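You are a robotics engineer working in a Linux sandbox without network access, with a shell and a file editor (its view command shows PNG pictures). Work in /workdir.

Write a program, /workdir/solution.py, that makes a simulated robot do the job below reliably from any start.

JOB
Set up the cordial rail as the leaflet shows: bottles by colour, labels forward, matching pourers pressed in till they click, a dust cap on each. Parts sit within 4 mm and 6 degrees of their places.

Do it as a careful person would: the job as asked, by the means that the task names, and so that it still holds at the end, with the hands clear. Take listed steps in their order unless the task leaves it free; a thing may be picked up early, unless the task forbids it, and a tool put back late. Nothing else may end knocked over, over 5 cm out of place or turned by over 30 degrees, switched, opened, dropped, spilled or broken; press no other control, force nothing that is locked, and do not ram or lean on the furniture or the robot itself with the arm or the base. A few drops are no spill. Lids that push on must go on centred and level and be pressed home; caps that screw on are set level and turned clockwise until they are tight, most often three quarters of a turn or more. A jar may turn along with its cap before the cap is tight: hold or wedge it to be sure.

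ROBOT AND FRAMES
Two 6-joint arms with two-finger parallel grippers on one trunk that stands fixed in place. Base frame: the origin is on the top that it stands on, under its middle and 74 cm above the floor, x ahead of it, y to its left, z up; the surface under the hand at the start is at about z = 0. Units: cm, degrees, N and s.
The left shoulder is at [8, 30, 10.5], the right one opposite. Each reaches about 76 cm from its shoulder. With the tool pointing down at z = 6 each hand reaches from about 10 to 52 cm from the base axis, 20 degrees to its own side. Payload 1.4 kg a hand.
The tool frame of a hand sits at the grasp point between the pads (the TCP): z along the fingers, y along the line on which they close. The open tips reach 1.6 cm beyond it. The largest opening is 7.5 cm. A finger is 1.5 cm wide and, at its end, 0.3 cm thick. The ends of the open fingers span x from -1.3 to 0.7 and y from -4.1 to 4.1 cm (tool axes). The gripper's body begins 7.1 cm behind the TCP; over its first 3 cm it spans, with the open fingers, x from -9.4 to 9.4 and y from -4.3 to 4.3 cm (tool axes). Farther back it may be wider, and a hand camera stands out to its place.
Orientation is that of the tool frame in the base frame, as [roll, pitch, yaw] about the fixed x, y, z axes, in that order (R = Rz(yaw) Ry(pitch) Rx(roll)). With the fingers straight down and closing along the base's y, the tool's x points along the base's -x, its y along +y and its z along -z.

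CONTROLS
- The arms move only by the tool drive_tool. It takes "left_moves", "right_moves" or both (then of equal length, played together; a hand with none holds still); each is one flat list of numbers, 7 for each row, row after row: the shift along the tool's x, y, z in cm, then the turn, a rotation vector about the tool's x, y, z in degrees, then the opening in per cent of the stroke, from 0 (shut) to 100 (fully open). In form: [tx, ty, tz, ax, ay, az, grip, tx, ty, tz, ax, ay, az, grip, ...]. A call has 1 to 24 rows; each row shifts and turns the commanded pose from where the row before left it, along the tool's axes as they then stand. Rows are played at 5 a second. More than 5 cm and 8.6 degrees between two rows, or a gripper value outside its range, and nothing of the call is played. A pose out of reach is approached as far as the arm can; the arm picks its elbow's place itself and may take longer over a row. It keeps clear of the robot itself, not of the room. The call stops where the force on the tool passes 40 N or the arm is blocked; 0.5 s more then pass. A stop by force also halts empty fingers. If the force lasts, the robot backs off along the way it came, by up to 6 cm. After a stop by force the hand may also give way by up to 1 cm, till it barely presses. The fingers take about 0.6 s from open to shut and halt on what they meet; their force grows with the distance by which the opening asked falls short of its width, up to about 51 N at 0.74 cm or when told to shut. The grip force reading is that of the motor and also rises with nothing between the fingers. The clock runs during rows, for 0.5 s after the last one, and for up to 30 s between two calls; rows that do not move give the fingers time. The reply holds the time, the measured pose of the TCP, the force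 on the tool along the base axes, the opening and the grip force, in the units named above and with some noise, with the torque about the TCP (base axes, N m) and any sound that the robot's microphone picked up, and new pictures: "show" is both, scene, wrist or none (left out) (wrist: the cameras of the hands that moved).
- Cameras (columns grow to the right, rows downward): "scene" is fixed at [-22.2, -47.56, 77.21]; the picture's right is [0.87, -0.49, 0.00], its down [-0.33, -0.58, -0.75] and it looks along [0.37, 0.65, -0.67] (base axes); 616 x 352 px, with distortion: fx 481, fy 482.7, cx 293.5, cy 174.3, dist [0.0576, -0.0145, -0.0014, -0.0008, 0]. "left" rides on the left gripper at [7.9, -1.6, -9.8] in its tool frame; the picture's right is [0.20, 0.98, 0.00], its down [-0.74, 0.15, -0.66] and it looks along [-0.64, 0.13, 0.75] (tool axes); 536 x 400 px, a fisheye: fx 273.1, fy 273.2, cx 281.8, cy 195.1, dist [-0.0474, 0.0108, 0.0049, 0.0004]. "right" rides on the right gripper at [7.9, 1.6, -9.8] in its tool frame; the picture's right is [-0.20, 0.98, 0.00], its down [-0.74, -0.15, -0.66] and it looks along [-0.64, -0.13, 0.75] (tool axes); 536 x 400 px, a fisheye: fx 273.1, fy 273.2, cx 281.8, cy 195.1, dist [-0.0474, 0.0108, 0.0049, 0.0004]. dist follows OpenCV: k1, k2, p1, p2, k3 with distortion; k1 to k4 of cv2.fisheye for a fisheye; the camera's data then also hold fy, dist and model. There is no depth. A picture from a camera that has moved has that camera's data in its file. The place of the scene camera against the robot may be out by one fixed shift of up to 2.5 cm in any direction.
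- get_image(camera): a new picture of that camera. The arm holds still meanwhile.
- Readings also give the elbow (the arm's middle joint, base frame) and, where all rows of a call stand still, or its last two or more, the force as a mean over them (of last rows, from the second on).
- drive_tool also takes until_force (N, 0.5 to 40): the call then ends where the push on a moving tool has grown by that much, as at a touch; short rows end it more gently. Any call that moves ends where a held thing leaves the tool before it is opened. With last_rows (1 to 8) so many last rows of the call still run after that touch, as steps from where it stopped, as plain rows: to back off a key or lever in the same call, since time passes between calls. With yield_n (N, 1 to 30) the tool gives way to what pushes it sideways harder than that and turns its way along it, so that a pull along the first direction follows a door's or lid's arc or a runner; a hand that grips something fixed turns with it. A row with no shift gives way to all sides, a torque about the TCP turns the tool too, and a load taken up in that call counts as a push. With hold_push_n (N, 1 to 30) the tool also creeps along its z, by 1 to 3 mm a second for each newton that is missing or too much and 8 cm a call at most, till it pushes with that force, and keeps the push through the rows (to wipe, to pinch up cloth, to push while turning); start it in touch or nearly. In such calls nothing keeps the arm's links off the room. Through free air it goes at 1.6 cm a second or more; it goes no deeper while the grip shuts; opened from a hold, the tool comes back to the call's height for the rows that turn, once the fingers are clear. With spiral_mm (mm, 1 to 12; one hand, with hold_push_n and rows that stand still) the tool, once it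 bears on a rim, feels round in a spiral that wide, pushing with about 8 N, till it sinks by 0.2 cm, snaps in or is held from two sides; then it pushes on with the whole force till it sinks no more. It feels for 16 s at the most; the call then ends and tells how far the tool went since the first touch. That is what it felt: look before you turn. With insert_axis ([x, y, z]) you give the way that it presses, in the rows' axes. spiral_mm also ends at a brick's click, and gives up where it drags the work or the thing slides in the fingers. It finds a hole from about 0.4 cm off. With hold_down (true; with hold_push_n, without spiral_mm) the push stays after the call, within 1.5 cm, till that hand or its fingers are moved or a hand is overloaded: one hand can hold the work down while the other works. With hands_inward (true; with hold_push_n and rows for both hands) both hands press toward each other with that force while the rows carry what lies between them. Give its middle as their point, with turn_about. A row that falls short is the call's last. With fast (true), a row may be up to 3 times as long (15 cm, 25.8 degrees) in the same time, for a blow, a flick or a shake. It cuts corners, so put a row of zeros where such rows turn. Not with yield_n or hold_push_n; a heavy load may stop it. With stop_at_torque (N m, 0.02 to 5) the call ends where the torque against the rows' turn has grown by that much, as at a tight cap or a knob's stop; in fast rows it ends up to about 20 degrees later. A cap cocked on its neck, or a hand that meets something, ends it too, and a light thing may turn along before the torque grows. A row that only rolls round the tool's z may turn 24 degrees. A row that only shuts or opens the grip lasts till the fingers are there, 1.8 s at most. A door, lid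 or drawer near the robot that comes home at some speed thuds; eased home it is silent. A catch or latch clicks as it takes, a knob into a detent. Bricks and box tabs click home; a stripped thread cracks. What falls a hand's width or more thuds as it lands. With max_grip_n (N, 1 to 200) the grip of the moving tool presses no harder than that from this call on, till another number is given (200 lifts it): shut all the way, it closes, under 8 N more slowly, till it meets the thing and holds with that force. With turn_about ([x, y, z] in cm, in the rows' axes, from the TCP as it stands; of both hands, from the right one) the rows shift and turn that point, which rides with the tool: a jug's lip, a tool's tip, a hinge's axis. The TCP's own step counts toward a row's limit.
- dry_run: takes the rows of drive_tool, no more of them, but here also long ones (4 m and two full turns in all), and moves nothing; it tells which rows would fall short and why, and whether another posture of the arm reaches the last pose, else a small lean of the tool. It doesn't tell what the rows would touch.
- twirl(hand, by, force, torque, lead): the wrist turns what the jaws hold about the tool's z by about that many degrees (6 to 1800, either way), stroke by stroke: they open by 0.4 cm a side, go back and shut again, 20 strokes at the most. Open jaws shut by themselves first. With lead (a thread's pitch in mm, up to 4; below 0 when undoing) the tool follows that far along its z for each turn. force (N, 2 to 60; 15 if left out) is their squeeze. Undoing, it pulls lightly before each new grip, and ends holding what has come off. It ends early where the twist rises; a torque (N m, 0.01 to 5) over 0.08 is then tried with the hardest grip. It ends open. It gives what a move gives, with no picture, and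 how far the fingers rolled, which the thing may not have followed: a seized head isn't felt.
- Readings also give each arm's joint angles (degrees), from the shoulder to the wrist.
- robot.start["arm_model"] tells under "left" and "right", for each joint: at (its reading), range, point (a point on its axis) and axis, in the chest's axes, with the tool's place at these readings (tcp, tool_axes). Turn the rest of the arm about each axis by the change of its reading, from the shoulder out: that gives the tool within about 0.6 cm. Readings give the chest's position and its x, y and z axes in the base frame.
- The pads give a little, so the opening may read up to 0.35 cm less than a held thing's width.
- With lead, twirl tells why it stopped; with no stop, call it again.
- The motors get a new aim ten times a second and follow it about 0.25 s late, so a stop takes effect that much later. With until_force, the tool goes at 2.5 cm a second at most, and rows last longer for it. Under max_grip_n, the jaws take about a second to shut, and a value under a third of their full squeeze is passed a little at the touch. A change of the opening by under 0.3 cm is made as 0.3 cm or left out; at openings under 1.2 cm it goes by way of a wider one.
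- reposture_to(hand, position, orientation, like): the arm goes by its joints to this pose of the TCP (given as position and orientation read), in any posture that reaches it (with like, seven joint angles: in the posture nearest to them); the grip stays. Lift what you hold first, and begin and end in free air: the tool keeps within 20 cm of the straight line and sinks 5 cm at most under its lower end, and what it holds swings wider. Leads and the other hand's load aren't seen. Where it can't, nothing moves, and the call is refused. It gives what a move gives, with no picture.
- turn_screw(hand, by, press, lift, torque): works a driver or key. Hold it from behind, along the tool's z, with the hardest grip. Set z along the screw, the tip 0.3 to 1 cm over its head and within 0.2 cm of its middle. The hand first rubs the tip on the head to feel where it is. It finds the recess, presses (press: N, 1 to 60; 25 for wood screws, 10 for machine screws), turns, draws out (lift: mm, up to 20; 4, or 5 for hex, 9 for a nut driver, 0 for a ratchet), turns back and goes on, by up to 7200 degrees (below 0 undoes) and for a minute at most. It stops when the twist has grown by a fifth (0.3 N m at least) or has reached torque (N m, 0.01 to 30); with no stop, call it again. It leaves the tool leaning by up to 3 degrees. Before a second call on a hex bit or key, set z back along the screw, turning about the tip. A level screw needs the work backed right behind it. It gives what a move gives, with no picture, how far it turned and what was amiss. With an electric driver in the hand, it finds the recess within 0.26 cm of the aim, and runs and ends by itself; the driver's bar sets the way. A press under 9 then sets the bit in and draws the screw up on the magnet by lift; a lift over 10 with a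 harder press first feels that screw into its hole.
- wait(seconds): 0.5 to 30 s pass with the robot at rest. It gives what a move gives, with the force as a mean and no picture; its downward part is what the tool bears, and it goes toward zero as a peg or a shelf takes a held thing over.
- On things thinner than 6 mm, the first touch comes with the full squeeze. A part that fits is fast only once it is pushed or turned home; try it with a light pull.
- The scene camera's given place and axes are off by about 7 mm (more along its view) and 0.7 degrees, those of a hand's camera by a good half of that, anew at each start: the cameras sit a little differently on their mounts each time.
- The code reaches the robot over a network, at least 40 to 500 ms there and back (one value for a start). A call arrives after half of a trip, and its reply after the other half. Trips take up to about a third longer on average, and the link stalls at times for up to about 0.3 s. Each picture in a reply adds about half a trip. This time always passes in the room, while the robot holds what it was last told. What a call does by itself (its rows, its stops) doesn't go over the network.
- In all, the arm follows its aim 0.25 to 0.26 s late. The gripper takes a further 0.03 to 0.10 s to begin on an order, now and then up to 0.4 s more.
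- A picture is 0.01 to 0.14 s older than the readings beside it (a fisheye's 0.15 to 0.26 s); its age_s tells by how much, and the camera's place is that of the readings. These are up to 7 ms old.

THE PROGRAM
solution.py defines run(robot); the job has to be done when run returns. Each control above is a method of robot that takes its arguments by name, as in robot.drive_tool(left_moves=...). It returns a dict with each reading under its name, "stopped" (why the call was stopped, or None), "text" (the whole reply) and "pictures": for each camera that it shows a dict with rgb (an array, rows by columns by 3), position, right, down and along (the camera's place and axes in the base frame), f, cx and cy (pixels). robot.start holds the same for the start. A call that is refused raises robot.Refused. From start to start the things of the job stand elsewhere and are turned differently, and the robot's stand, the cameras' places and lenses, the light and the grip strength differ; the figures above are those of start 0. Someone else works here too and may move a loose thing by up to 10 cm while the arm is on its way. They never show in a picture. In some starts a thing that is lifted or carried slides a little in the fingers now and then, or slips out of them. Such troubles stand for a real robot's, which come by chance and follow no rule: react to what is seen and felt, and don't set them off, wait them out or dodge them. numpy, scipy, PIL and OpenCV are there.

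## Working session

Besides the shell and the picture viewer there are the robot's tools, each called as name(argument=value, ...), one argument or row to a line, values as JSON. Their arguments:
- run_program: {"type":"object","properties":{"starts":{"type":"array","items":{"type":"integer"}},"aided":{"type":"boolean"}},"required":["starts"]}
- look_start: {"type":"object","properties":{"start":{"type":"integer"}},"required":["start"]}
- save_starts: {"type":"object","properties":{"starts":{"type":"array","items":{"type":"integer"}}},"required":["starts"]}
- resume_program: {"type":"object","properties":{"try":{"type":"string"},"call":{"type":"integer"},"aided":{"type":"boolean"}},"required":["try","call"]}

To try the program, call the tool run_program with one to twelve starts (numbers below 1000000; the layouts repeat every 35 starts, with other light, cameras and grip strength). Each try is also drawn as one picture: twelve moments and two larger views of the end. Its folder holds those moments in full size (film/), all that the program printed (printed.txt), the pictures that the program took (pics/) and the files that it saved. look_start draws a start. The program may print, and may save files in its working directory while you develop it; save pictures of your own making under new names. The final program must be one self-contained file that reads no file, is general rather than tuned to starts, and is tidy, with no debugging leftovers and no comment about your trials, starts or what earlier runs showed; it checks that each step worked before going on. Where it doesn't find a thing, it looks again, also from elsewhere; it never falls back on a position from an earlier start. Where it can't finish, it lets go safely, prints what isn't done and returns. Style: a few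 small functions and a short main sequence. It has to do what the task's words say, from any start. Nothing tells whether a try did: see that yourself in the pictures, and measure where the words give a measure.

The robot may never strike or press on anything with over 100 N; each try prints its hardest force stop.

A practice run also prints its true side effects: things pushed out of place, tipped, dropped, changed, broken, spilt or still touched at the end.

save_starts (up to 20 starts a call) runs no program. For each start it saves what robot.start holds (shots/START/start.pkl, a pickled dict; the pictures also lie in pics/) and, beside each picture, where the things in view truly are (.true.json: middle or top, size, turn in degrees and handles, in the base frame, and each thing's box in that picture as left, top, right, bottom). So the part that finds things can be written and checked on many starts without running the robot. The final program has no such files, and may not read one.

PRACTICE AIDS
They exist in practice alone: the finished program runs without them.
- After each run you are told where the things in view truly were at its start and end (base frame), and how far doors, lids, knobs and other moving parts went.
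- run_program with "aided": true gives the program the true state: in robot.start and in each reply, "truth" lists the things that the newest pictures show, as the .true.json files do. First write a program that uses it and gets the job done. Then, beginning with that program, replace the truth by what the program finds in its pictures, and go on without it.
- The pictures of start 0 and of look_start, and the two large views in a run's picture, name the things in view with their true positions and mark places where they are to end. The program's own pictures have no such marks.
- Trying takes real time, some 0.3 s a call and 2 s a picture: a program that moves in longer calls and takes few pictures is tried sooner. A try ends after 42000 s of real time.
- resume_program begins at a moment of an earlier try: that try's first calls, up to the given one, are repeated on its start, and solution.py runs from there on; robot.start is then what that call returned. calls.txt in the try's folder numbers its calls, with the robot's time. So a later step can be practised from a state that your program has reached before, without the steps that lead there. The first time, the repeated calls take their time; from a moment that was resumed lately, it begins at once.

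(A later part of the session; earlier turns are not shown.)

```bash
cd /workdir && cat p/d_see.py p/e_find.py
```

```text
# ---------------------------------------------------------------- shapes, colours and outlines

COLOURS = ("red", "yellow", "green", "purple")
HUES = (6, -84, -154, 68)
PAINT, DARK, WOOD, METAL, LIGHT, CORDIAL = 0, 4, 5, 6, 7, 8
CONTRASTS = np.array([255] * 7 + [60] + [22] * 4)

# Along a thing's z, from its lower end: cylinders (start, end, radius) that fill it, and profiles (z, radius) of one tint.
BULK = {"bottle": ((0, 10.8, 2.6), (10.8, 12.6, 2.1), (12.6, 16.5, 1.4)),
        "pourer": ((0, 2, 0.88), (2, 3, 1.45), (3, 7.6, 0.5)),
        "cap": ((0, 5.2, 0.9),)}
LOOKS = {"bottle": ((PAINT, ((13.85, 1.36), (15.35, 1.36))), (CORDIAL, ((0.8, 0), (0.8, 2.22), (10.3, 2.22), (10.8, 2.05), (10.8, 0)))),
         "pourer": ((PAINT, ((2, 0), (2, 1.45), (3, 1.45), (3, 0))), (DARK, ((0, 0), (0, 0.72), (0.4, 0.83), (2.3, 0.83)))),
         "cap": ((DARK, ((0, 0), (0, 0.9), (4.9, 0.9), (5.2, 0.6), (5.2, 0))),)}
LABEL_RADIUS, LABEL_HALF, LABEL_HEIGHTS = 2.63, 69.5, np.linspace(4, 7.8, 12)
BOXES = {"rail": [(shift(z=1.75), (3.2, 15.95, 1.75)), (shift(z=0.25), (3.2, 18.2, 0.25)), (shift(48), (10, 150, 150))],
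         "holder": [(shift(5.25, 0, 1.5), (5.75, 6, 1.5)), (shift(), (11, 6, 0.3))]
         + [(shift(x, y), (0.35, 0.35, 1.7)) for x, y in product((-3.4, -8.5), (-3, 3))],
         "leaflet": [(turn(Y, 31) @ shift(2, 0, 15.5), (2.3, 22, 16)), (shift(15, 0, 8), (6, 22, 8))]}
POCKETS, POCKET_HALF, POCKET_FLOOR, RAIL_HEIGHT = (12.75, 4.25, -4.25, -12.75), 2.9, 0.5, 3.5
TAGS = shift(-3.25, np.array(POCKETS), 1.9) @ turn(Y, -90)
HOLES, BLOCK_HEIGHT, PLATE_HEIGHT = tuple(product((2.5, 8.0), (-3, 3))), 3.0, 0.8


@dataclass(eq=False)
class Thing:
    kind: str
    pose: np.ndarray
    colour: int = DARK
    tags: tuple = ()        # the colours of a rail's pockets
    since: int = 0          # the first picture that shows it where it is now
    moves: int = 0
    tries: int = 0
    unsure: bool = False
    place: "Place" = None   # the seat that it was put in
    clicked: bool = False
    done: bool = False

    @property
    def name(self):
        return self.kind if self.colour == DARK else f"{COLOURS[self.colour]} {self.kind}"

    @property
    def length(self):
        return BULK[self.kind][-1][1] if self.kind in BULK else 6.0

    @property
    def middle(self):
        return apply(self.pose, self.length / 2 * UP)[0]

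    @property
    def base(self):
        """The bottle that it sits on, or else itself."""
        return self.place.seat.base if self.place and self.kind != "bottle" else self

    @property
    def upright(self):
        return self.pose[Z, Z] > 0.9

    def balls(self):
        return np.array([(0, 0, z, radius) for low, high, radius in BULK[self.kind]
                         for z in np.linspace(max(low, 0.7 * radius), max(high - 0.7 * radius, low), int((high - low) / radius) + 1)])

    def solids(self):
        if self.kind in BOXES:
            return [Solid(self.pose @ pose, half) for pose, half in BOXES[self.kind]]
        return [Solid(self.pose @ shift(z=(low + high) / 2), (0, 0, (high - low) / 2), radius)
                for low, high, radius in BULK[self.kind]]


def ramp(values, zero, one):
    return np.clip((values - zero) / (one - zero), 0, 1)


def ring(radius, z=0.0, angles=np.arange(7.5, 360, 15)):
    return np.stack(np.broadcast_arrays(radius * np.cos(np.radians(angles)), radius * np.sin(np.radians(angles)), z), -1)


def table_colour(views):
    """The colour of the bare table in front of the robot, as one camera sees it."""
    points = np.stack(grid(np.arange(5.0, 35), np.arange(-25.0, 25), [0.0]), -1)
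    seen = np.vstack([sample(view.rgb, view.pixels(points))[sample(view.open, view.pixels(points)) > 0] for view in views]) + 8
    unclipped = seen[seen.max(1) <= max(255, np.percentile(seen.max(1), 50))]
    return np.float32(np.median(unclipped / unclipped[:, 1:2], 0) * np.median(seen[:, 1]))


@lru_cache(maxsize=12)
def tints(view):
    """For each pixel, from 0 to 255: how much it is like each paint, dark, wood, metal, light and each cordial."""
    light = np.log((cv2.GaussianBlur(np.float32(view.rgb), (0, 0), 0.6) + 8) / view.arm.table_colour)
    warm, blue = light[..., 0] - light[..., 1], light[..., 2] - light[..., 1]
    strength, hue, brightest = np.hypot(warm, blue), angle_of(blue, warm), light.max(-1)
    dark, pale = ramp(brightest, -0.6, -0.95), ramp(strength, 0.42, 0.3)
    maps = [ramp(strength, 0.22, 0.42) * ramp(np.abs(wrap(hue - own)), 26, 16) for own in HUES]
    maps += [dark * pale, ramp(-blue, 0.02, 0.08) * pale * (1 - dark), ramp(blue, 0.05, 0.11) * pale * (1 - dark), view.rgb[..., 2] / 255]
    maps += [ramp(strength * np.cos(np.radians(hue - own)) - 0.25 * brightest, -0.5, 1.6) for own in HUES]
    return np.dstack([np.uint8(255 * one) for one in maps])


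def evidence(views, points, solids=()):
    """The tints at points in space, from 0 to 1, as a mean over the pictures; near and steep views count most."""
    total, weights = 0.0, 1e-7
    for view in views:
        pixels, sight = view.pixels(points), view.eye - points
        weight = view.sees(points, solids, pixels) * (np.abs(unit(sight)[..., Z]) + 0.3) ** 2 / (sight ** 2).sum(-1)
        total, weights = total + sample(tints(view), pixels) * np.float32(weight[..., None]), weights + weight
    return total / weights[..., None] / 255


def lathe_outline(profile, eye):
    """Points round what an eye sees of a turned surface, and directions that keep it on the left."""
    facing, angles, profile = angle_of(eye[Y], eye[X]), np.arange(-172.5, 180, 15), np.array(profile, float)
    rises, flares = np.diff(profile, axis=0).T
    grazing = (profile[:-1, 1] + flares * (eye[Z] - profile[:-1, 0]) / (rises + 1e-9)) / norm(eye[:2])
    halves = np.r_[0, np.degrees(np.arccos(grazing.clip(-1, 1))), 0]
    points, ways = [], []
    for (z, radius), below, above in zip(profile, halves, halves[1:]):
        rim = angles[((np.abs(angles) < below) != (np.abs(angles) < above)) & (radius > 0)] + facing
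        points.append(ring(radius, z, rim))
        ways.append(ring(np.sign(above - below), 0, rim + 90))
    for (low, high, half), side in product(zip(profile, profile[1:], halves[1:]), (-1, 1)):
        start, end = (ring(radius, z, facing + side * half) for z, radius in (low, high))
        count = min(14, round(norm(end - start) / 0.3)) * (0 < half < 180)
        points.append(np.linspace(start, end, 2 * count + 1)[1::2])
        ways.append(np.tile(side * unit(end - start), (count, 1)))
    return np.vstack(points), np.vstack(ways)


def frame_outline(pose, half_x, half_y):
    """Points round a rectangle, and directions that keep it on the left."""
    sides = turn(Z, np.arange(0, 360, 90))
    points = np.vstack(apply(sides, [(1, y, 0) for y in np.linspace(-0.7, 0.7, 5)])) * (half_x, half_y, 0)
    return apply(pose, points), np.repeat((pose @ sides)[:, :3, Y], 5, 0)


def rail_outline(rail):
    parts = [(*frame_outline(pose, 0.8, 2), colour) for pose, colour in zip(TAGS, rail.tags)]
    for y, (half, side) in product(POCKETS, ((POCKET_HALF, -1), (POCKET_HALF + 0.3, 1))):
        points, ways = frame_outline(shift(0, y, RAIL_HEIGHT), half, half)
        parts.append((points, side * ways, LIGHT))
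    return parts


def outline(thing, eye):
    """Points on the edges of a thing in its own frame, the edges' directions and the tint on their left."""
    eye = apply(inv(thing.pose), eye)[0]
    parts = [(*lathe_outline(profile, eye), tint if tint == DARK else tint + thing.colour) for tint, profile in LOOKS.get(thing.kind, ())]
    if thing.kind == "rail":
        parts = rail_outline(thing)
    elif thing.kind == "holder":
        parts = [(ring(0.97, BLOCK_HEIGHT) + (x, y, 0), np.cross(ring(1), UP), LIGHT) for x, y in HOLES]
    elif thing.kind == "bottle":
        parts += [(ring(LABEL_RADIUS, LABEL_HEIGHTS, side * LABEL_HALF), np.tile(side * UP, (len(LABEL_HEIGHTS), 1)), LIGHT)
                  for side in (-1, 1) if abs(wrap(angle_of(eye[Y], eye[X]) - side * LABEL_HALF)) < 50]
    points, ways, tint = zip(*parts)
    points, ways, tint = np.vstack(points), np.vstack(ways), np.repeat(tint, [len(part) for part in points])
    under_collar = (thing.kind == "pourer") & rod(2.15 * UP, 2.85 * UP, 1.35).hides(points, eye)
    under_label = (tint >= CORDIAL) & (np.abs(angle_of(points[:, Y], points[:, X])) < LABEL_HALF + 38) & (np.abs(points[:, Z] - 5.7) < 3.8)
    shown = ~under_collar & ~under_label
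    return points[shown], ways[shown], tint[shown]


def find_label(bottle, views, solids):
    """The angle from a bottle's x to the middle of its label: the side where a coloured stripe tops pale paper."""
    angles, votes = np.arange(0, 360, 3), 0
    points = apply(bottle.pose, ring(LABEL_RADIUS, np.r_[9.2, 8.9, 8.6, 5.9:7.8:0.3][:, None], angles))
    for view in views:
        sight, pixels = view.eye - points[0], view.pixels(points)
        square = ramp((unit(sight @ bottle.pose[:3, :3]) * ring(1, 0, angles)).sum(-1), 0.2, 0.6)
        square *= ramp((unit(sight @ bottle.pose[:3, :2]) * ring(1, 0, angles)[:, :2]).sum(-1), 0.4, 0.7)
        coloured, pale = sample(tints(view), pixels)[..., CORDIAL + bottle.colour], np.log(sample(view.rgb, pixels).min(-1) + 8)
        striped = np.minimum(ramp(coloured[:3].max(0) - np.percentile(coloured[3:], 25, 0), 15, 55),
                             ramp(np.percentile(pale[3:], 70, 0) - pale[:3].min(0), 0.1, 0.55)) - 0.5
        votes = votes + striped * square * view.sees(points[[0, 5]], solids).all(0) / (sight ** 2).sum(-1)
    off = np.abs(wrap(angles[:, None] - angles))
    scores = (ramp(off, LABEL_HALF + 4, LABEL_HALF - 4) - off / 3000) @ votes
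    return angles[(scores - off[0] * np.abs(votes).max() / 200).argmax()]


def edges(thing, view, solids, reach):
    """Seeks a thing's edges within a reach in cm: its points, their normals, the pixels found and how many were in sight."""
    points, ways, tint = outline(thing, view.eye)
    places = apply(thing.pose, points)
    pixels = view.pixels(places)
    along = unit(view.pixels(apply(thing.pose, points + 0.01 * ways)) - pixels)
    normals = along @ [[0, 1], [-1, 0]]
    span = np.ceil(np.clip(reach * view.arm.lens["f"] / norm(places.mean(0) - view.eye), 2, 25))
    steps = np.arange(-span - 2, span + 2.1, 0.5)
    lines = pixels[:, None] + steps[:, None] * normals[:, None] + np.multiply.outer((-1, 0, 1), along[:, None])
    visible = view.sees(places, solids, pixels) & (sample(view.open, pixels + 2 * normals) > 0)
    own = sample(tints(view), lines).mean(0)[np.arange(len(points)), :, tint] / CONTRASTS[tint, None]
    rgb, steps, drop = sample(view.rgb, lines).mean(0), steps[4:-4], (own[:, :-8] - own[:, 8:]).clip(0, 1)
    change = norm(rgb[:, 3:-5] - rgb[:, 5:-3], axis=-1)
    score = (change == cv2.dilate(change, np.ones((1, 3)))) * drop * change / (change + 8)
    best = (score * (1 - 0.5 * np.abs(steps) / span)).argmax(1)
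    peak = change ** 4 * (np.abs(np.arange(len(steps)) - best[:, None]) <= 2) + 1e-9
    offset = peak @ steps / peak.sum(1)
    found = visible & (score[np.arange(len(best)), best] > 0.22) & (np.abs(steps[best]) < span)
    return points[found], normals[found], (pixels + offset[:, None] * normals)[found], visible.sum()


def fit(thing, views, spread, solids=(), frame=None, reaches=(0.8, 0.4, 0.2, 0.12)):
    """Moves a thing onto its edges in the pictures, the last of which counts as exact; tells what share of them each bears out.

    The spread is how far it may well shift and turn along the axes of a frame, by default the world's at its middle.
    """
    start = thing.pose
    frame = shift(*thing.middle) if frame is None else frame
    values = np.zeros(6 + 2 * len(views))
    slack = np.array([[0.2 if view.exact or view is views[-1] else 0.5 + 35 / norm(view.eye - frame[:3, 3])] for view in views])

    def misses(values):
        thing.pose = frame @ nudge(values[:6] * spread) @ inv(frame) @ start
        return [((view.pixels(apply(thing.pose, points)) + slip - pixels) * normals).sum(1)
                for view, slip, (points, normals, pixels, _) in zip(views, values[6:].reshape(-1, 2) * slack, found)]

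    def residuals(values):
        miss = np.concatenate(misses(values)) / (0.4 + 4 * reach)
        return np.r_[1.5 * miss / (1 + miss ** 2) ** 0.35, values]

    for reach in reaches:
        found = [edges(thing, view, solids, reach) for view in views]
        values = least_squares(residuals, values, max_nfev=8, ftol=1e-3).x
        hits = [np.exp(-miss ** 2 / 2).sum() for miss in misses(values)]
    return np.add(hits, 2) / [visible + 4 for *_, visible in found]


def locate(thing, views, spread, solids, frame=None):
    """As fit, but a bottle's label is sought all round it."""
    if thing.kind == "bottle":
        rough = replace(thing)
        fit(rough, views, spread, solids, frame, (0.8, 0.4))
        thing.pose = thing.pose @ turn(Z, find_label(rough, views, solids))
    return fit(thing, views, spread, solids, frame)


def aligned(view, thing, solids):
    """A copy of a picture, shifted so that it shows a thing exactly where that is taken to be."""
    seen, view = replace(thing), copy(view)
    fit(seen, [view], (0.3, 0.3, 0.05, 0.01, 0.01, 0.01), solids, pointing(thing.middle, view.eye - thing.middle))
    view.pose = thing.pose @ inv(seen.pose) @ view.pose
    view.eye, view.exact = view.pose[:3, 3], True
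    return view


# ---------------------------------------------------------------- finding things

CELL, TABLE_HALF = 0.4, (42, 59)
FLAT, LYING = np.array([1.5, 1.5, 0.15, 0.01, 0.01, 5]), np.array([1.5, 1.5, 0.2, 4, 4, 15])


class Plan:
    """What the pictures show on level planes over a part of the table."""

    def __init__(self, views, middle=(32.0, 0.0), reach=(60, 88)):
        self.views, self.layers = views, {}
        self.cells = np.stack(np.meshgrid(*(np.arange(m - r, m + r, CELL) for m, r in zip(middle, reach)), [0.0], indexing="ij"), -1)[:, :, 0]

    def layer(self, z):
        if z not in self.layers:
            self.layers[z] = evidence(self.views, self.cells + z * UP).astype(np.float32)
        return self.layers[z]

    def match(self, pattern, yaw):
        """How well a pattern suits each cell; it lists weights, tints and sets of points at one height."""
        score = 0
        for weight, tint, points in pattern:
            cells = np.round(apply(turn(Z, yaw), points)[:, :2] / CELL).astype(int)
            size = np.abs(cells).max()
            kernel = np.zeros((2 * size + 1,) * 2, np.float32)
            np.add.at(kernel, tuple(cells.T + size), weight / len(cells))
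            score = score + cv2.filter2D(self.layer(points[0][Z])[..., tint], -1, kernel)
        return score

    def places(self, pattern, count, yaws=(0,)):
        """The poses on the table that suit a pattern best."""
        scores = np.array([self.match(pattern, yaw) for yaw in yaws])
        best = scores.max(0)
        peaks = np.argwhere((best == cv2.dilate(best, np.ones((7, 7)))) & (best > 0.08))
        peaks = sorted(map(tuple, peaks), key=lambda cell: -best[cell])[:count]
        return [shift(*self.cells[cell]) @ turn(Z, yaws[scores[(slice(None), *cell)].argmax()]) for cell in peaks]


def patch(xs, ys, z):
    return np.stack(grid(xs, ys, [z]), -1)


def nearest_views(views, point, solids=(), count=5):
    """The pictures that show a point from nearest, the nearest last."""
    showing = [view for view in views if view.sees(point, solids)]
    return sorted(showing, key=lambda view: -norm(view.eye - point))[-count:]


def best_fitting(kind, poses, views, spread):
    rated = []
    for thing in (Thing(kind, pose) for pose in poses):
        if near := nearest_views(views, thing.pose[:3, 3], count=7):
            rated.append((fit(thing, near, spread, frame=thing.pose).mean(), thing))
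    if not rated:
        raise Setback(f"the {kind} was not found")
    return max(rated, key=lambda pair: pair[0])[1]


def find_rail(plan):
    """The rail, with its x pointing away from the robot."""
    along = np.arange(-15.5, 16, 0.5)
    pattern = [(1, METAL, patch(np.arange(-2.5, 3, 0.5), along, 3.5)), (-0.7, METAL, patch((-5, -4.2, 4.2, 5), along, 3.5)),
               (-0.3, METAL, patch(np.arange(-3, 3.1, 0.5), (-20, -19, 19, 20), 3.5))]
    pose = plan.places(pattern, 1, np.arange(-90, 90, 2))[0]
    rail = best_fitting("rail", pose @ shift(y=np.arange(-3, 3.1, 1)), plan.views, FLAT)
    shown = evidence(plan.views, apply(rail.pose @ TAGS, patch((-0.5, 0, 0.5), (-1, 0, 1), 0))).mean(1)
    rail.tags = max(permutations(range(len(COLOURS))), key=lambda order: shown[range(len(TAGS)), order].sum())
    return rail


def find_holder(plan):
    """The holder, with its x pointing from the plate to the block."""
    holes, around = (np.vstack([ring(radius, 3.0) + (x, y, 0) for x, y in HOLES]) for radius in (0.5, 2.2))
    pattern = [(-1.5, LIGHT, holes), (1.5, LIGHT, around), (0.3, WOOD, around),
               (0.3, WOOD, patch(np.arange(-10.0, -2), np.arange(-5.0, 6), 0.9)), (-0.6, WOOD, patch(np.arange(-11.0, 12), (-8, 8), 0.9))]
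    return best_fitting("holder", plan.places(pattern, 1, np.arange(0, 360, 4)), plan.views, FLAT)


def spots(views, pairs):
    """The points in space where matching sight lines meet."""
    first, second = (np.array([view.pose for view in views])[pairs[:, k].astype(int)] for k in (0, 1))
    a, b = np.einsum("nij,nj->ni", first[:, :3, :3], pairs[:, 2:5]), np.einsum("nij,nj->ni", second[:, :3, :3], pairs[:, 5:])
    apart, normal = second[:, :3, 3] - first[:, :3, 3], np.cross(a, b)
    depth = (np.cross(apart, b) * normal).sum(1) / ((normal ** 2).sum(1) + 1e-9)
    sure = (depth > 5) & (norm(normal, axis=1) > 0.15) & (np.abs((apart * unit(normal)).sum(1)) < 0.2)
    return (first[:, :3, 3] + depth[:, None] * a)[sure]


def find_leaflet(rail, points):
    """The middle of the leaflet's front edge: its print lies on a plane that leans back, somewhere behind the rail."""
    points = points[(points[:, Z] > 1) & (points[:, Z] < 27) & (norm(apply(inv(rail.pose), points)[:, :2] - (22, 0), axis=1) < 40)]
    back, yaw = grid(np.arange(6, 30, 0.4), np.arange(-24, 25))
    poses = rail.pose @ shift(back) @ turn(Z, yaw)
    local = apply(inv(poses), points[::len(points) // 600 + 1])
    on_face = np.abs(local[..., X] - 0.6 * local[..., Z]) < 0.7
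    best = on_face.sum(1).argmax()
    return Thing("leaflet", poses[best] @ shift(y=np.percentile(local[best, on_face[best], Y], (1, 99)).mean()))


def robot_solids():
    mast = [rod((0, 0, 0), (0, 0, 5), 4.8), rod((0, 0, 0), (0, 0, 13), 3.8), rod((0.5, 0, 11), (-15.8, 0, 56), 3)]
    return mast + [solid for x, y, _ in BASES.values()
                   for solid in (Solid(shift(x, y, 0.3), (3.8, 10.2, 0.6)), rod((x, y, 0), (x, y, 14), 4.5))]


def likeness(thing, views, solids):
    """How well the pictures show a thing's tints just inside its outline and not just outside: 1 at best."""
    scores = []
    for view in views:
        points, ways, tint = outline(thing, view.eye)
        places = apply(thing.pose, points)
        outward = unit(np.cross(ways @ thing.pose[:3, :3].T, view.eye - places))
        inside, outside = (sample(tints(view), view.pixels(places + step * outward))[np.arange(len(tint)), tint % CORDIAL] / 255 for step in (-0.35, 0.4))
        scores.append((inside * (1 - outside))[view.sees(places, solids) & (tint != LIGHT)])
    scores = np.concatenate(scores)
    return scores.sum() / (len(scores) + 15)


def guesses(plan, kind, colour):
    """Poses in which a thing of this kind may be resting."""
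    def blob(z, inner, outer, weight=1.0):
        return [(weight, colour, ring(inner, z)), (-weight, colour, ring(outer, z))]

    def rod_at(z, xs, half, tint):
        return [(1, tint, patch(xs, (-half / 2, 0, half / 2), z)), (-1, tint, patch(xs, (-half - 0.8, half + 0.8), z))]

    if kind == "bottle":
        lying = blob(2.6, 0.5, 2.8) + rod_at(2.6, (-13.5, -13, -12.5, -5.2, -4.7, -4.2), 2.6, colour)
        return (plan.places(blob(3.5, 1, 4) + blob(9.5, 1, 4) + blob(14.4, 0.6, 3), 4)
                + [pose @ shift(-14.6, 0, 2.6) @ turn(Y, 90) for pose in plan.places(lying, 4, np.arange(0, 360, 5))])
    if kind == "pourer":
        lying = blob(1.5, 0.4, 2.4, 2) + rod_at(1.5, (-2, -1.6, -1.2), 0.8, DARK)
        return ([pose @ shift(z=1.0) for pose in plan.places(blob(3.5, 0.9, 2.4), 2)]
                + [pose @ turn(Z, yaw) @ shift(-2.5, 0, 1.45) @ turn(Y, 90)
                   for pose in plan.places(lying, 3, np.arange(0, 360, 10)) for yaw in (-25, 0, 25)])
    lying = rod_at(0.9, np.arange(-2.0, 2.1, 0.4), 0.9, DARK) + [(-0.4, DARK, patch((-3.6, 3.6), (0,), 0.9))]
    return (plan.places(blob(1.5, 0.3, 1.8) + blob(3.0, 0.3, 1.8) + blob(4.7, 0.3, 1.8), 12)
            + [pose @ shift(-2.6, 0, 0.9) @ turn(Y, 90) for pose in plan.places(lying, 8, np.arange(0, 180, 10))])


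def rested(thing, fixtures):
    """The thing, raised onto the holder if it is over it."""
    x, y, _ = apply(inv(fixtures["holder"].pose), thing.middle)[0]
    if abs(x) < 11 and abs(y) < 6 and not (thing.kind == "pourer" and thing.upright):
        thing.pose = shift(z=BLOCK_HEIGHT if x > -0.5 else PLATE_HEIGHT) @ thing.pose
    return thing


def on_table(rail, point, margin=0.0):
    return (np.abs(apply(inv(rail.pose), point)[0, :2]) + margin < TABLE_HALF).all()


def overlaps(thing, solids):
    axis = apply(thing.pose, np.outer(np.linspace(0.3, 0.8, 4) * thing.length, UP))
    return any(solid.distance(axis).min() < (0.4 if thing.kind == "cap" else 0) for solid in solids)


def find_things(plan, kind, colour, count, fixtures, solids):
    """Up to so many things of a kind and colour that stand clear of the known solids, the surest first."""
    rated = []
    for pose in guesses(plan, kind, colour):
        thing = rested(Thing(kind, pose, colour), fixtures)
        views = nearest_views(plan.views, thing.middle, solids, 6)
        if views and on_table(fixtures["rail"], thing.middle):
            locate(thing, views, FLAT if thing.upright else LYING, solids)
            rated.append((likeness(thing, views, solids), thing))
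    found = []
    for score, thing in sorted(rated, key=lambda pair: -pair[0]):
        if score > 0.2 and not overlaps(thing, solids + [solid for other in found for solid in other.solids()]):
            found.append(thing)
    return found[:count]


def find_open_end(cap, views, solids):
    """Turns a lying cap end for end if its chamfered top suits the pictures from square across it better that way."""
    both = cap.pose, cap.pose @ shift(z=cap.length) @ turn(X, 180)
    weights = [ramp(abs(unit(view.eye - cap.middle) @ cap.pose[:3, Z]), 0.45, 0.25) + 0.01 for view in views]
    shares = [[fit(replace(cap, pose=pose), [view], LYING, solids)[0] for view in views] for pose in both]
    note("ends", cap, views[-1], np.subtract(*shares), np.array(weights))
    cap.pose = both[np.argmax(np.dot(shares, weights))]


def gone(thing, view, solids):
    """Whether a picture has a clear sight of where a thing's colour should be, and does not show it there."""
    heights = [z for z, _ in LOOKS[thing.kind][0][1]]
    points = apply(thing.pose, np.mean(heights) * UP) + np.array(list(product((-0.9, 0, 0.9), repeat=3)))
    return (norm(thing.middle - view.eye) < 40 and view.sees(points + 0.1 * UP, solids).all()
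            and sample(tints(view), view.pixels(points))[:, thing.colour].max() < 50)
```

```bash
cd /workdir && cat p/f_move.py p/g_choose.py
```

```text
# ---------------------------------------------------------------- keeping clear

PARKED = np.array([35.0, -50, 116, -6, 0, 0])
CLEAR_SIGHT = unit(np.array([0, -0.35, 1]))
# Where the robot will not let a hand come, to keep clear of its own body.
KEEP_OUT = [rod((0, 0, 0), (0, 0, 5), 5.3)] + [Solid(shift(x, y), half, radius) for x, y, _ in BASES.values()
                                               for half, radius in (((3.8, 10.2, 7.1), 1.1), ((0, 0, 15.5), 6.2))]


class Bench:
    """The arms and all that is known about the table."""

    def __init__(self, robot):
        self.arms = [Arm(robot, name, self) for name in BASES]
        self.fixtures, self.things, self.tries, self.busy = {}, [], [], self.arms[0]
        self.views, self.looks = deque(maxlen=30), 0

    def solids(self, *ignored):
        """All that stands in the room, but for some things and what is carried."""
        carried = [arm.held for arm in self.arms]
        return robot_solids() + [solid for thing in (*self.fixtures.values(), *self.things)
                                 if thing not in ignored and thing.base not in carried for solid in thing.solids()]


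def limbs(arm, joints):
    """Solids round an arm in a posture, and round what it carries."""
    frames = links(arm.base, joints)
    shoulder, elbow, wrist = (frame[:3, 3] for frame in frames[1:4])
    palm, fingers, camera = apply(frames[6], ((-CRANK, 0, -6), (-1, 0, -1.5), (10, 0, -11)))
    return ([rod(shoulder, elbow, 7.5), rod(elbow, wrist, 7), rod(wrist, palm, 8), rod(palm, fingers, 3.5), rod(palm, camera, 3.5)]
            + [solid for thing in arm.bench.things if thing.base is arm.held for solid in thing.solids()])


def obstacles(bench, *ignored):
    doubts = [rod(thing.middle * (1, 1, -4), thing.middle * (1, 1, 2), 9) for thing in bench.things if thing.unsure]
    return KEEP_OUT + doubts + bench.solids(*ignored)


def clearance(arm, joints, solids, gap, thing=None, in_hand=None, floor=0.0):
    """For each posture, the least room between the arm, with a thing in its hand, and the solids or the table."""
    frames, balls = links(arm.base, joints), body_balls(arm.name, gap)
    parts = [(frames[index], own) for index, own in balls.items()] + ([(frames[6] @ in_hand, thing.balls())] if thing else [])
    room = np.full(len(joints), 10.0)
    for frame, own in parts if len(joints) else ():
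        middle = own[:, :3].mean(0)
        middles, span = apply(frame, middle)[:, 0], (norm(own[:, :3] - middle, axis=1) + own[:, 3]).max()
        centres = apply(frame, own[:, :3])
        room = np.minimum(room, (centres[..., Z] - own[:, 3]).min(1) - floor)
        for solid in solids:
            near = solid.distance(middles) - span < room
            if near.any():
                room[near] = np.minimum(room[near], (solid.distance(centres[near]) - own[:, 3]).min(1))
    return room


def waypoints(arm, ends, count):
    """Random postures about and above the way between two, with the hand tilted much as it is on that way."""
    noise = RANDOM.normal((0, -0.6, -0.6, 0, 0, 0), (0.8, 1, 1, 0.6, 0.3, 0.4), (count, 6)) * RANDOM.uniform(3, 40, (count, 1))
    noise[:, 3] -= noise[:, 1] + noise[:, 2]
    nodes = ends[0] + RANDOM.uniform(-0.4, 1.4, (count, 1)).clip(0, 1) * (ends[1] - ends[0]) + noise
    return nodes.clip(LOWEST + arm.offsets + 4, HIGHEST + arm.offsets - 4)


def route(arm, goal):
    """Postures that lead to a goal with as much room as can be had, and keep a held bottle about upright."""
    ends, solids = np.array([arm.joints, goal]), obstacles(arm.bench) + limbs(arm.other, arm.other.joints)

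    def room(joints):
        free = clearance(arm, joints, solids, arm.gap, arm.held, arm.in_hand)
        free[arm.leeway(joints) < min(0, arm.leeway(ends).min())] = -9
        if arm.held and arm.held.kind == "bottle":
            upright = (links(arm.base, np.vstack([ends, joints]))[-1] @ arm.in_hand)[:, Z, Z]
            free[upright[2:] < upright[:2].min() - 0.08] = -9
        return free

    def margin(joints):
        free, near_ends = room(joints), (end_room - 0.25 + 0.2 * cdist(joints * LEVERS, ends * LEVERS)).min(1)
        return np.where(free < near_ends, free, np.inf)

    end_room = room(ends)
    for least in (5, 3.5, 3, 2.5, 2, 1.6, 1.3, 1.1, 1):
        nodes = waypoints(arm, ends, 600)
        path = shortest_path(np.vstack([ends, nodes[margin(nodes) > least][:90]]),
                             lambda a, b: margin(refined((a, b), 1.0)).min() > least)
        if path is not None:
            return path
    raise Setback(f"the {arm.name} arm finds no free way")


def shortest_path(nodes, is_free):
    """The way from the first node to the second; edges are checked when it would take them, and doubted beside blocked ones."""
    apart = cdist(nodes * LEVERS, nodes * LEVERS)
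    lengths, checked = apart + 4, set()
    for _ in range(200):
        before = dijkstra(lengths, indices=1, return_predecessors=True)[1]
        if before[0] < 0:
            break
        path = [0]
        while path[-1] != 1:
            path.append(before[path[-1]])
        for edge in sorted(set(zip(path, path[1:])) - checked, key=min):
            if not is_free(*nodes[list(edge)]):
                doubt = 1 + 0.15 * np.exp(-np.maximum.outer(*apart[list(edge)]) / 15)
                lengths *= doubt * doubt.T
                lengths[edge] = lengths[edge[::-1]] = 0
                break
            checked.add(edge)
        else:
            return nodes[path[1:]]
    return None


def mirrored(arm, joints):
    side = np.sign(arm.base[Y])
    return np.multiply(joints, (side, 1, 1, 1, side, side))


def park(arm):
    if np.abs(arm.joints - mirrored(arm, PARKED)).max() > 10:
        arm.follow(route(arm, mirrored(arm, PARKED)))


def travel(arm, joints, looks=()):
    """Goes to a posture; so many cm before it, it looks whether the loose things are still where they were."""
    if not arm.other.held:
        park(arm.other)
    path = refined(np.vstack([arm.joints, route(arm, joints)]), 1.0)
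    steps = norm(np.diff(links(arm.base, path)[-1][:, :3, 3], axis=0), axis=1)
    *legs, last = np.split(path, np.searchsorted(np.cumsum(steps), steps.sum() - np.array(looks)))
    for leg in filter(len, legs):
        arm.follow(leg)
        watch(look(arm))
    arm.follow(last, pace=2.5 if arm.held else 3.5)
    arm.take_command()


def back_off(arm, solids):
    """Draws a hand a little way back from where it is, by the way with the most room."""
    ways = unit(RANDOM.normal(0, 0.7, (150, 3)) - arm.tool[:3, Z])
    paths = joints_for(arm.base, shift(*np.multiply.outer(ways.T, np.arange(1, 6))) @ arm.tool)
    usable = arm.leeway(paths).min(1) > min(0, arm.leeway(arm.joints))
    room = clearance(arm, paths[usable].reshape(-1, 6), solids, arm.gap, arm.held, arm.in_hand)
    costs = np.exp(-room).reshape(-1, 5).mean(1) - 0.3 * ways[usable] @ (UP if arm.held else -arm.tool[:3, Z])
    if usable.any():
        arm.follow(paths[usable][costs.argmin()], pace=1.0)


def look(arm):
    view = View(arm, arm.robot.get_image(camera=arm.name)["pictures"][arm.name]["rgb"])
    arm.bench.views.append(view)
    arm.bench.looks += 1
    return view


def watch(view):
    bench = view.arm.bench
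    for thing in bench.things:
        if not thing.place and not thing.unsure and gone(thing, view, obstacles(bench, thing) + limbs(view.arm.other, view.arm.other.joints)):
            thing.unsure, thing.since = True, view.number
            raise Setback(f"the {thing.name} is no longer where it was")


def viewpoint(arm, things, dislike):
    """The cost of the best posture for a look at some things, and that posture; dislike rates the directions to the eye."""
    axes = np.vstack([apply(thing.pose, np.outer(np.linspace(-0.5, thing.length, 4), UP)) for thing in things])
    points, mask = np.vstack(axes[:, None] + ring(2.2, 0, np.arange(0, 360, 120))), open_pixels(arm, arm.gap)
    other = limbs(arm.other, arm.other.joints if arm.other.held else mirrored(arm.other, PARKED))
    best = RANDOM.uniform(LOWEST, HIGHEST, (250, 6))
    for spread in (40, 15, 8, 4):
        joints = np.vstack([best, RANDOM.normal(best.repeat(100, 0), spread)])
        joints = joints[arm.leeway(joints) > 4]
        cameras = links(arm.base, joints)[-1] @ arm.mount
        eyes, sights = cameras[:, :3, 3], cameras[:, :3, 3] - axes.mean(0)
        cost = (np.abs(norm(sights, axis=1) - 20) + 0.06 * norm((joints - arm.joints) * LEVERS, axis=1) + dislike(unit(sights))
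                + 80 * (1 + (unit(sights) * (cameras[:, :3, :3] @ CLEAR_SIGHT)).sum(1)))
        few = cost.argsort()[:300]
        covered = sample(mask, project(arm.lens, apply(inv(cameras[few]), points))) == 0
        for solid in arm.bench.solids(*things) + other[:5]:
            covered |= solid.hides(points, eyes[few, None])
        room = clearance(arm, joints[few], obstacles(arm.bench) + other, arm.gap)
        cost = cost[few] + 80 * covered.mean(1) + 100 * (4 - room).clip(0)
        best = joints[few[cost.argsort()[:30]]]
    return cost.min(), best[0]


def look_at(bench, things, earlier):
    """A free hand's picture of things, across the earlier ones or else across a lying thing; a label's edge is to show."""
    def dislike(sights):
        cost = 60 * (sights[:, Z] - (0.38 if things[0].middle[Z] > 7 else 0.75)) ** 2
        if things[0].kind == "bottle":
            x, y, _ = (sights @ things[0].pose[:3, :3]).T
            cost += np.abs(np.abs(angle_of(y, x)) - 52) / 3
        if not things[0].upright and not earlier:
            cost += 150 * (sights @ things[0].pose[:3, Z]) ** 2
        return cost + sum(30 * (unit(sights[:, :2]) @ unit((view.eye - things[0].middle)[:2])) ** 2 for view in earlier[-1:])

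    options = [(*viewpoint(arm, things, dislike), arm) for arm in bench.arms if not arm.held]
    cost, joints, arm = min(options, key=lambda option: option[0])
    if cost > 250:
        raise Setback(f"the {things[0].name} cannot be looked at")
    travel(arm, joints)
    return look(arm)


# ---------------------------------------------------------------- choosing a grasp

SPINS = np.arange(0, 360, 10)


@dataclass
class Grip:
    """How a thing is held: a height on its axis meets a point (x, z) of the pads."""
    height: float
    pad: tuple
    width: float
    opening: float
    leans: tuple = range(-130, 131, 10)  # of the tool off the thing's axis, about its own y or x
    about: int = Y
    force: float = 40.0
    cost: float = 0.0
    for_seat: bool = True

    def holds(self):
        """Poses of the tool in the thing's frame, by their lean and their spin about its axis."""
        leans = turn(self.about, 180 - np.array(self.leans))[:, None]
        return turn(Z, SPINS) @ shift(z=self.height) @ leans @ shift(-self.pad[0], 0, -self.pad[1])


GRIPS = {"bottle": (Grip(8.8, (-0.3, 0.5), 5.2, 7.0, (*range(-130, -29, 10), *range(30, 131, 10))),
                    Grip(14.8, (-0.3, 0.3), 2.65, 4.6, cost=2.5)),
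         "pourer": (Grip(4.3, (-0.15, 0.8), 0.9, 2.6, range(-50, 101, 10)),
                    Grip(4.3, (-0.15, 0.8), 0.9, 1.8, range(-50, 101, 10), cost=1.5),
                    Grip(6.0, (-0.15, 0.9), 0.7, 1.7, range(-100, 121, 10), cost=3),
                    Grip(2.5, (-0.2, 0.8), 2.9, 4.5, for_seat=False),
                    Grip(1.0, (-0.15, 0.8), 1.7, 3.2, range(-220, -89, 10), cost=1, for_seat=False)),
         "cap": (Grip(3.7, (-0.15, 1.05), 1.7, 3.6, force=4),
                 Grip(4.2, (-0.15, 1.05), 1.7, 2.7, force=4, cost=1.5),
                 Grip(1.3, (-0.15, 1.05), 1.7, 3.0, force=4, cost=1.5, for_seat=False),
                 Grip(2.6, (-0.1, 1.2), 5.2, 6.6, (-90, 90), about=X, force=4, cost=2, for_seat=False))}
PRESS_GRIPS = {"pourer": Grip(4.2, (-0.15, 0.8), 0.9, 2.6, range(-50, 101, 10)),
               "cap": Grip(3.2, (-0.2, 0.6), 1.7, 3.6, force=22)}
# How far above its seat a thing starts to bind, and how hard it is pressed home.
BINDS, PRESS_FORCES = {"bottle": 0.0, "pourer": 0.3, "cap": 1.0}, {"pourer": 33, "cap": 27}
LIFTS = {"bottle": shift(z=4.6), "pourer": shift(z=4.0), "cap": shift(z=5.8)}
BACK, BOTTLE_WEIGHT = shift(z=-5), 3.4


@dataclass
class Place:
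    """Where a thing goes: in or on a seat whose rim it meets so far above, or else on the table."""
    offset: np.ndarray = field(compare=False)
    seat: Thing = None
    entry: float = field(default=0.0, compare=False)
    colour: int = DARK
    cost: float = 0.0

    @property
    def pose(self):
        return level(self.seat.pose @ self.offset) if self.seat else self.offset


@dataclass
class Move:
    cost: float
    arm: Arm
    thing: Thing
    grip: Grip
    hold: np.ndarray
    place: Place = None


def awkwardness(arm, thing, grip, tools):
    """How bad each pose of the tool is for taking a thing up or setting it down; infinite if it can't be done."""
    lifts = grip in GRIPS[thing.kind]
    there, back, above = (joints_for(arm.base, stage) for stage in (tools, tools @ BACK, LIFTS[thing.kind] @ tools if lifts else tools))
    leeway = np.min([arm.leeway(joints) for joints in (there, back, above)], 0)
    room = np.where((leeway > 0) & (np.abs(tools[..., Z, Y]) < 0.52) & (np.abs(there - back).max(-1) < 40), 9.0, -9)
    solids = KEEP_OUT + arm.bench.solids(thing)
    way_in = [(there + part * (back - there), grip.opening, 0.3 * part) for part in (0, 1, 0.3, 0.6)]
    for joints, gap, spare in way_in + lifts * [(above, grip.width, 0.3)]:
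        free = room > 0.15
        room[free] = np.minimum(room[free], clearance(arm, joints[free], solids, gap, floor=-0.6) - spare)
    cost = (1 + room / 2) / room ** 2 + (30 + 5 * leeway) / leeway ** 2
    cost += 4 * tools[..., Z, Y] ** 2 + (there[..., 4] / 70) ** 2 + (there[..., 5] / 150) ** 2
    for mishap in arm.mishaps:
        cost += 2.5 * np.exp(-(((tools - mishap) / (0.6, 0.6, 0.6, 10)) ** 2).sum((-1, -2)))
    return np.where(room > 0.15, cost, np.inf)


def hold_costs(bench, thing, pose, seated=False):
    """The cost of holding a thing at a pose, by arm, by grip and lean, and by spin."""
    def costs(arm, grip):
        tools, leans = pose @ grip.holds(), np.array(grip.leans)[:, None]
        cost = awkwardness(arm, thing, grip, tools) + ((np.abs(leans) - 30) / (40 if thing.kind == "bottle" else 80)) ** 2
        if seated:
            cost += np.where(grip.for_seat & (0 <= leans) & (leans <= 110), strain(arm, thing, tools).clip(0, 10) / 5, np.inf)
        return cost + grip.cost / 2

    return np.array([np.vstack([costs(arm, grip) for grip in GRIPS[thing.kind]]) for arm in bench.arms])


def label_costs(thing, spins):
    """The cost of setting a thing down turned away from where its label belongs."""
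    return (thing.kind == "bottle") * (wrap(spins) != 0) * (3 + np.abs(wrap(spins)) / 40) * (1 + thing.moves)


def spare_places(bench, thing, slacks=(0,)):
    """Free places on the table: a bottle stands there, a pourer lies and a cap does either; with slack, raised and aslant."""
    radius, solids = max(part[2] for part in BULK[thing.kind]), KEEP_OUT + bench.solids(thing)
    for x, y, yaw, slant, chance in RANDOM.uniform((8, -1, 0, -1, 0), (55, 1, 360, 1, 1), (1500, 5)):
        point, slack = np.array([x, 35 * (y + y ** 3), 1]), RANDOM.choice(slacks)
        if on_table(bench.fixtures["rail"], point, 8) and (room := min(solid.distance(point) for solid in solids)) > 6.5:
            lying = turn(Y, 90 + 65 * slant * min(slack, 1)) @ shift(z=-thing.length / 2)
            lying = shift(z=radius + abs(lying[Z, 3])) @ lying
            standing = thing.kind == "bottle" or (thing.kind == "cap" and chance < 0.5)
            yield Place(shift(*point[:2], slack) @ turn(Z, yaw) @ (np.eye(4) if standing else lying), cost=8 * slack + 2 * abs(y) + 20 / room)


def cheapest(bench, thing, grips, costs, place=None):
    arm, row, spin = np.unravel_index(np.argmin(costs), np.shape(costs))
    grip, holds = [(grip, holds) for grip in grips for holds in grip.holds()][row]
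    return Move(np.min(costs), bench.arms[arm], thing, grip, holds[spin], place)


def plan_move(bench, thing, place, detours=False):
    """The next move of a thing: to its place, or to a spare one where it can be taken anew."""
    take, give = hold_costs(bench, thing, thing.pose), hold_costs(bench, thing, place.pose, seated=True)
    label_unseen = (thing.kind == "bottle") * (np.abs(np.abs(wrap(SPINS + 180)) - LABEL_HALF) > 45)
    onward = label_unseen + (give[..., None, :] + label_costs(thing, SPINS - SPINS[:, None])).min(-1)
    best = cheapest(bench, thing, GRIPS[thing.kind], take + onward, place)
    if not detours or not best.cost > take.min() + give.min() + 5:
        return best
    for count, spare in enumerate(spare_places(bench, thing)):
        if count > (30 if best.cost < 25 else 90):
            break
        rest = hold_costs(bench, thing, spare.pose)
        detour = cheapest(bench, thing, GRIPS[thing.kind], take + rest + (rest + onward).min() + 4 + 3 * thing.moves, spare)
        best = min(best, detour, key=lambda move: move.cost)
    return best if best.cost < np.inf else cheapest(bench, thing, GRIPS[thing.kind], take)


def plan_clearing(bench, thing):
    """The move that takes away a loose thing which leaves no good hold on this one, if there is such a thing."""
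    def take(one):
        return cheapest(bench, one, GRIPS[one.kind], hold_costs(bench, one, one.pose))

    things, hemmed_in = bench.things, take(thing).cost
    for other in things if hemmed_in > 8 else ():
        bench.things = [one for one in things if one is not other]
        freed, bench.things = take(thing).cost, things
        if not other.place and freed + take(other).cost + 4 < hemmed_in:
            return take(other)
    return None


def crowding(bench, kind, places):
    """How hard each of the places would be to get at with the others filled."""
    things, stand_ins = bench.things, [Thing(kind, place.pose) for place in places]
    bench.things = [thing for thing in things if thing.place not in places] + stand_ins
    costs = [-2 * np.log(np.exp(-hold_costs(bench, one, one.pose, seated=True) / 2).sum() + 1e-6) for one in stand_ins]
    bench.things = things
    return costs


def strain(arm, thing, tools):
    """How hard it is on the soft joints to press a thing home with the tool at each pose; at 10 they near their limit."""
    joints = joints_for(arm.base, tools)
    bend = np.nan_to_num(spring(joints - arm.offsets, -PRESS_FORCES.get(thing.kind, 0)))
    return ((bend / 10) ** 4).sum(-1) + (2 - arm.leeway(joints + bend)).clip(0) * 3


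def plan_press(bench, thing):
    grip = PRESS_GRIPS[thing.kind]
    tools, blind = level(thing.pose) @ grip.holds(), np.array(grip.leans)[:, None] < 0
    costs = [awkwardness(arm, thing, grip, tools) + strain(arm, thing, tools) + 9 * blind for arm in bench.arms]
    return cheapest(bench, thing, [grip], costs)
```

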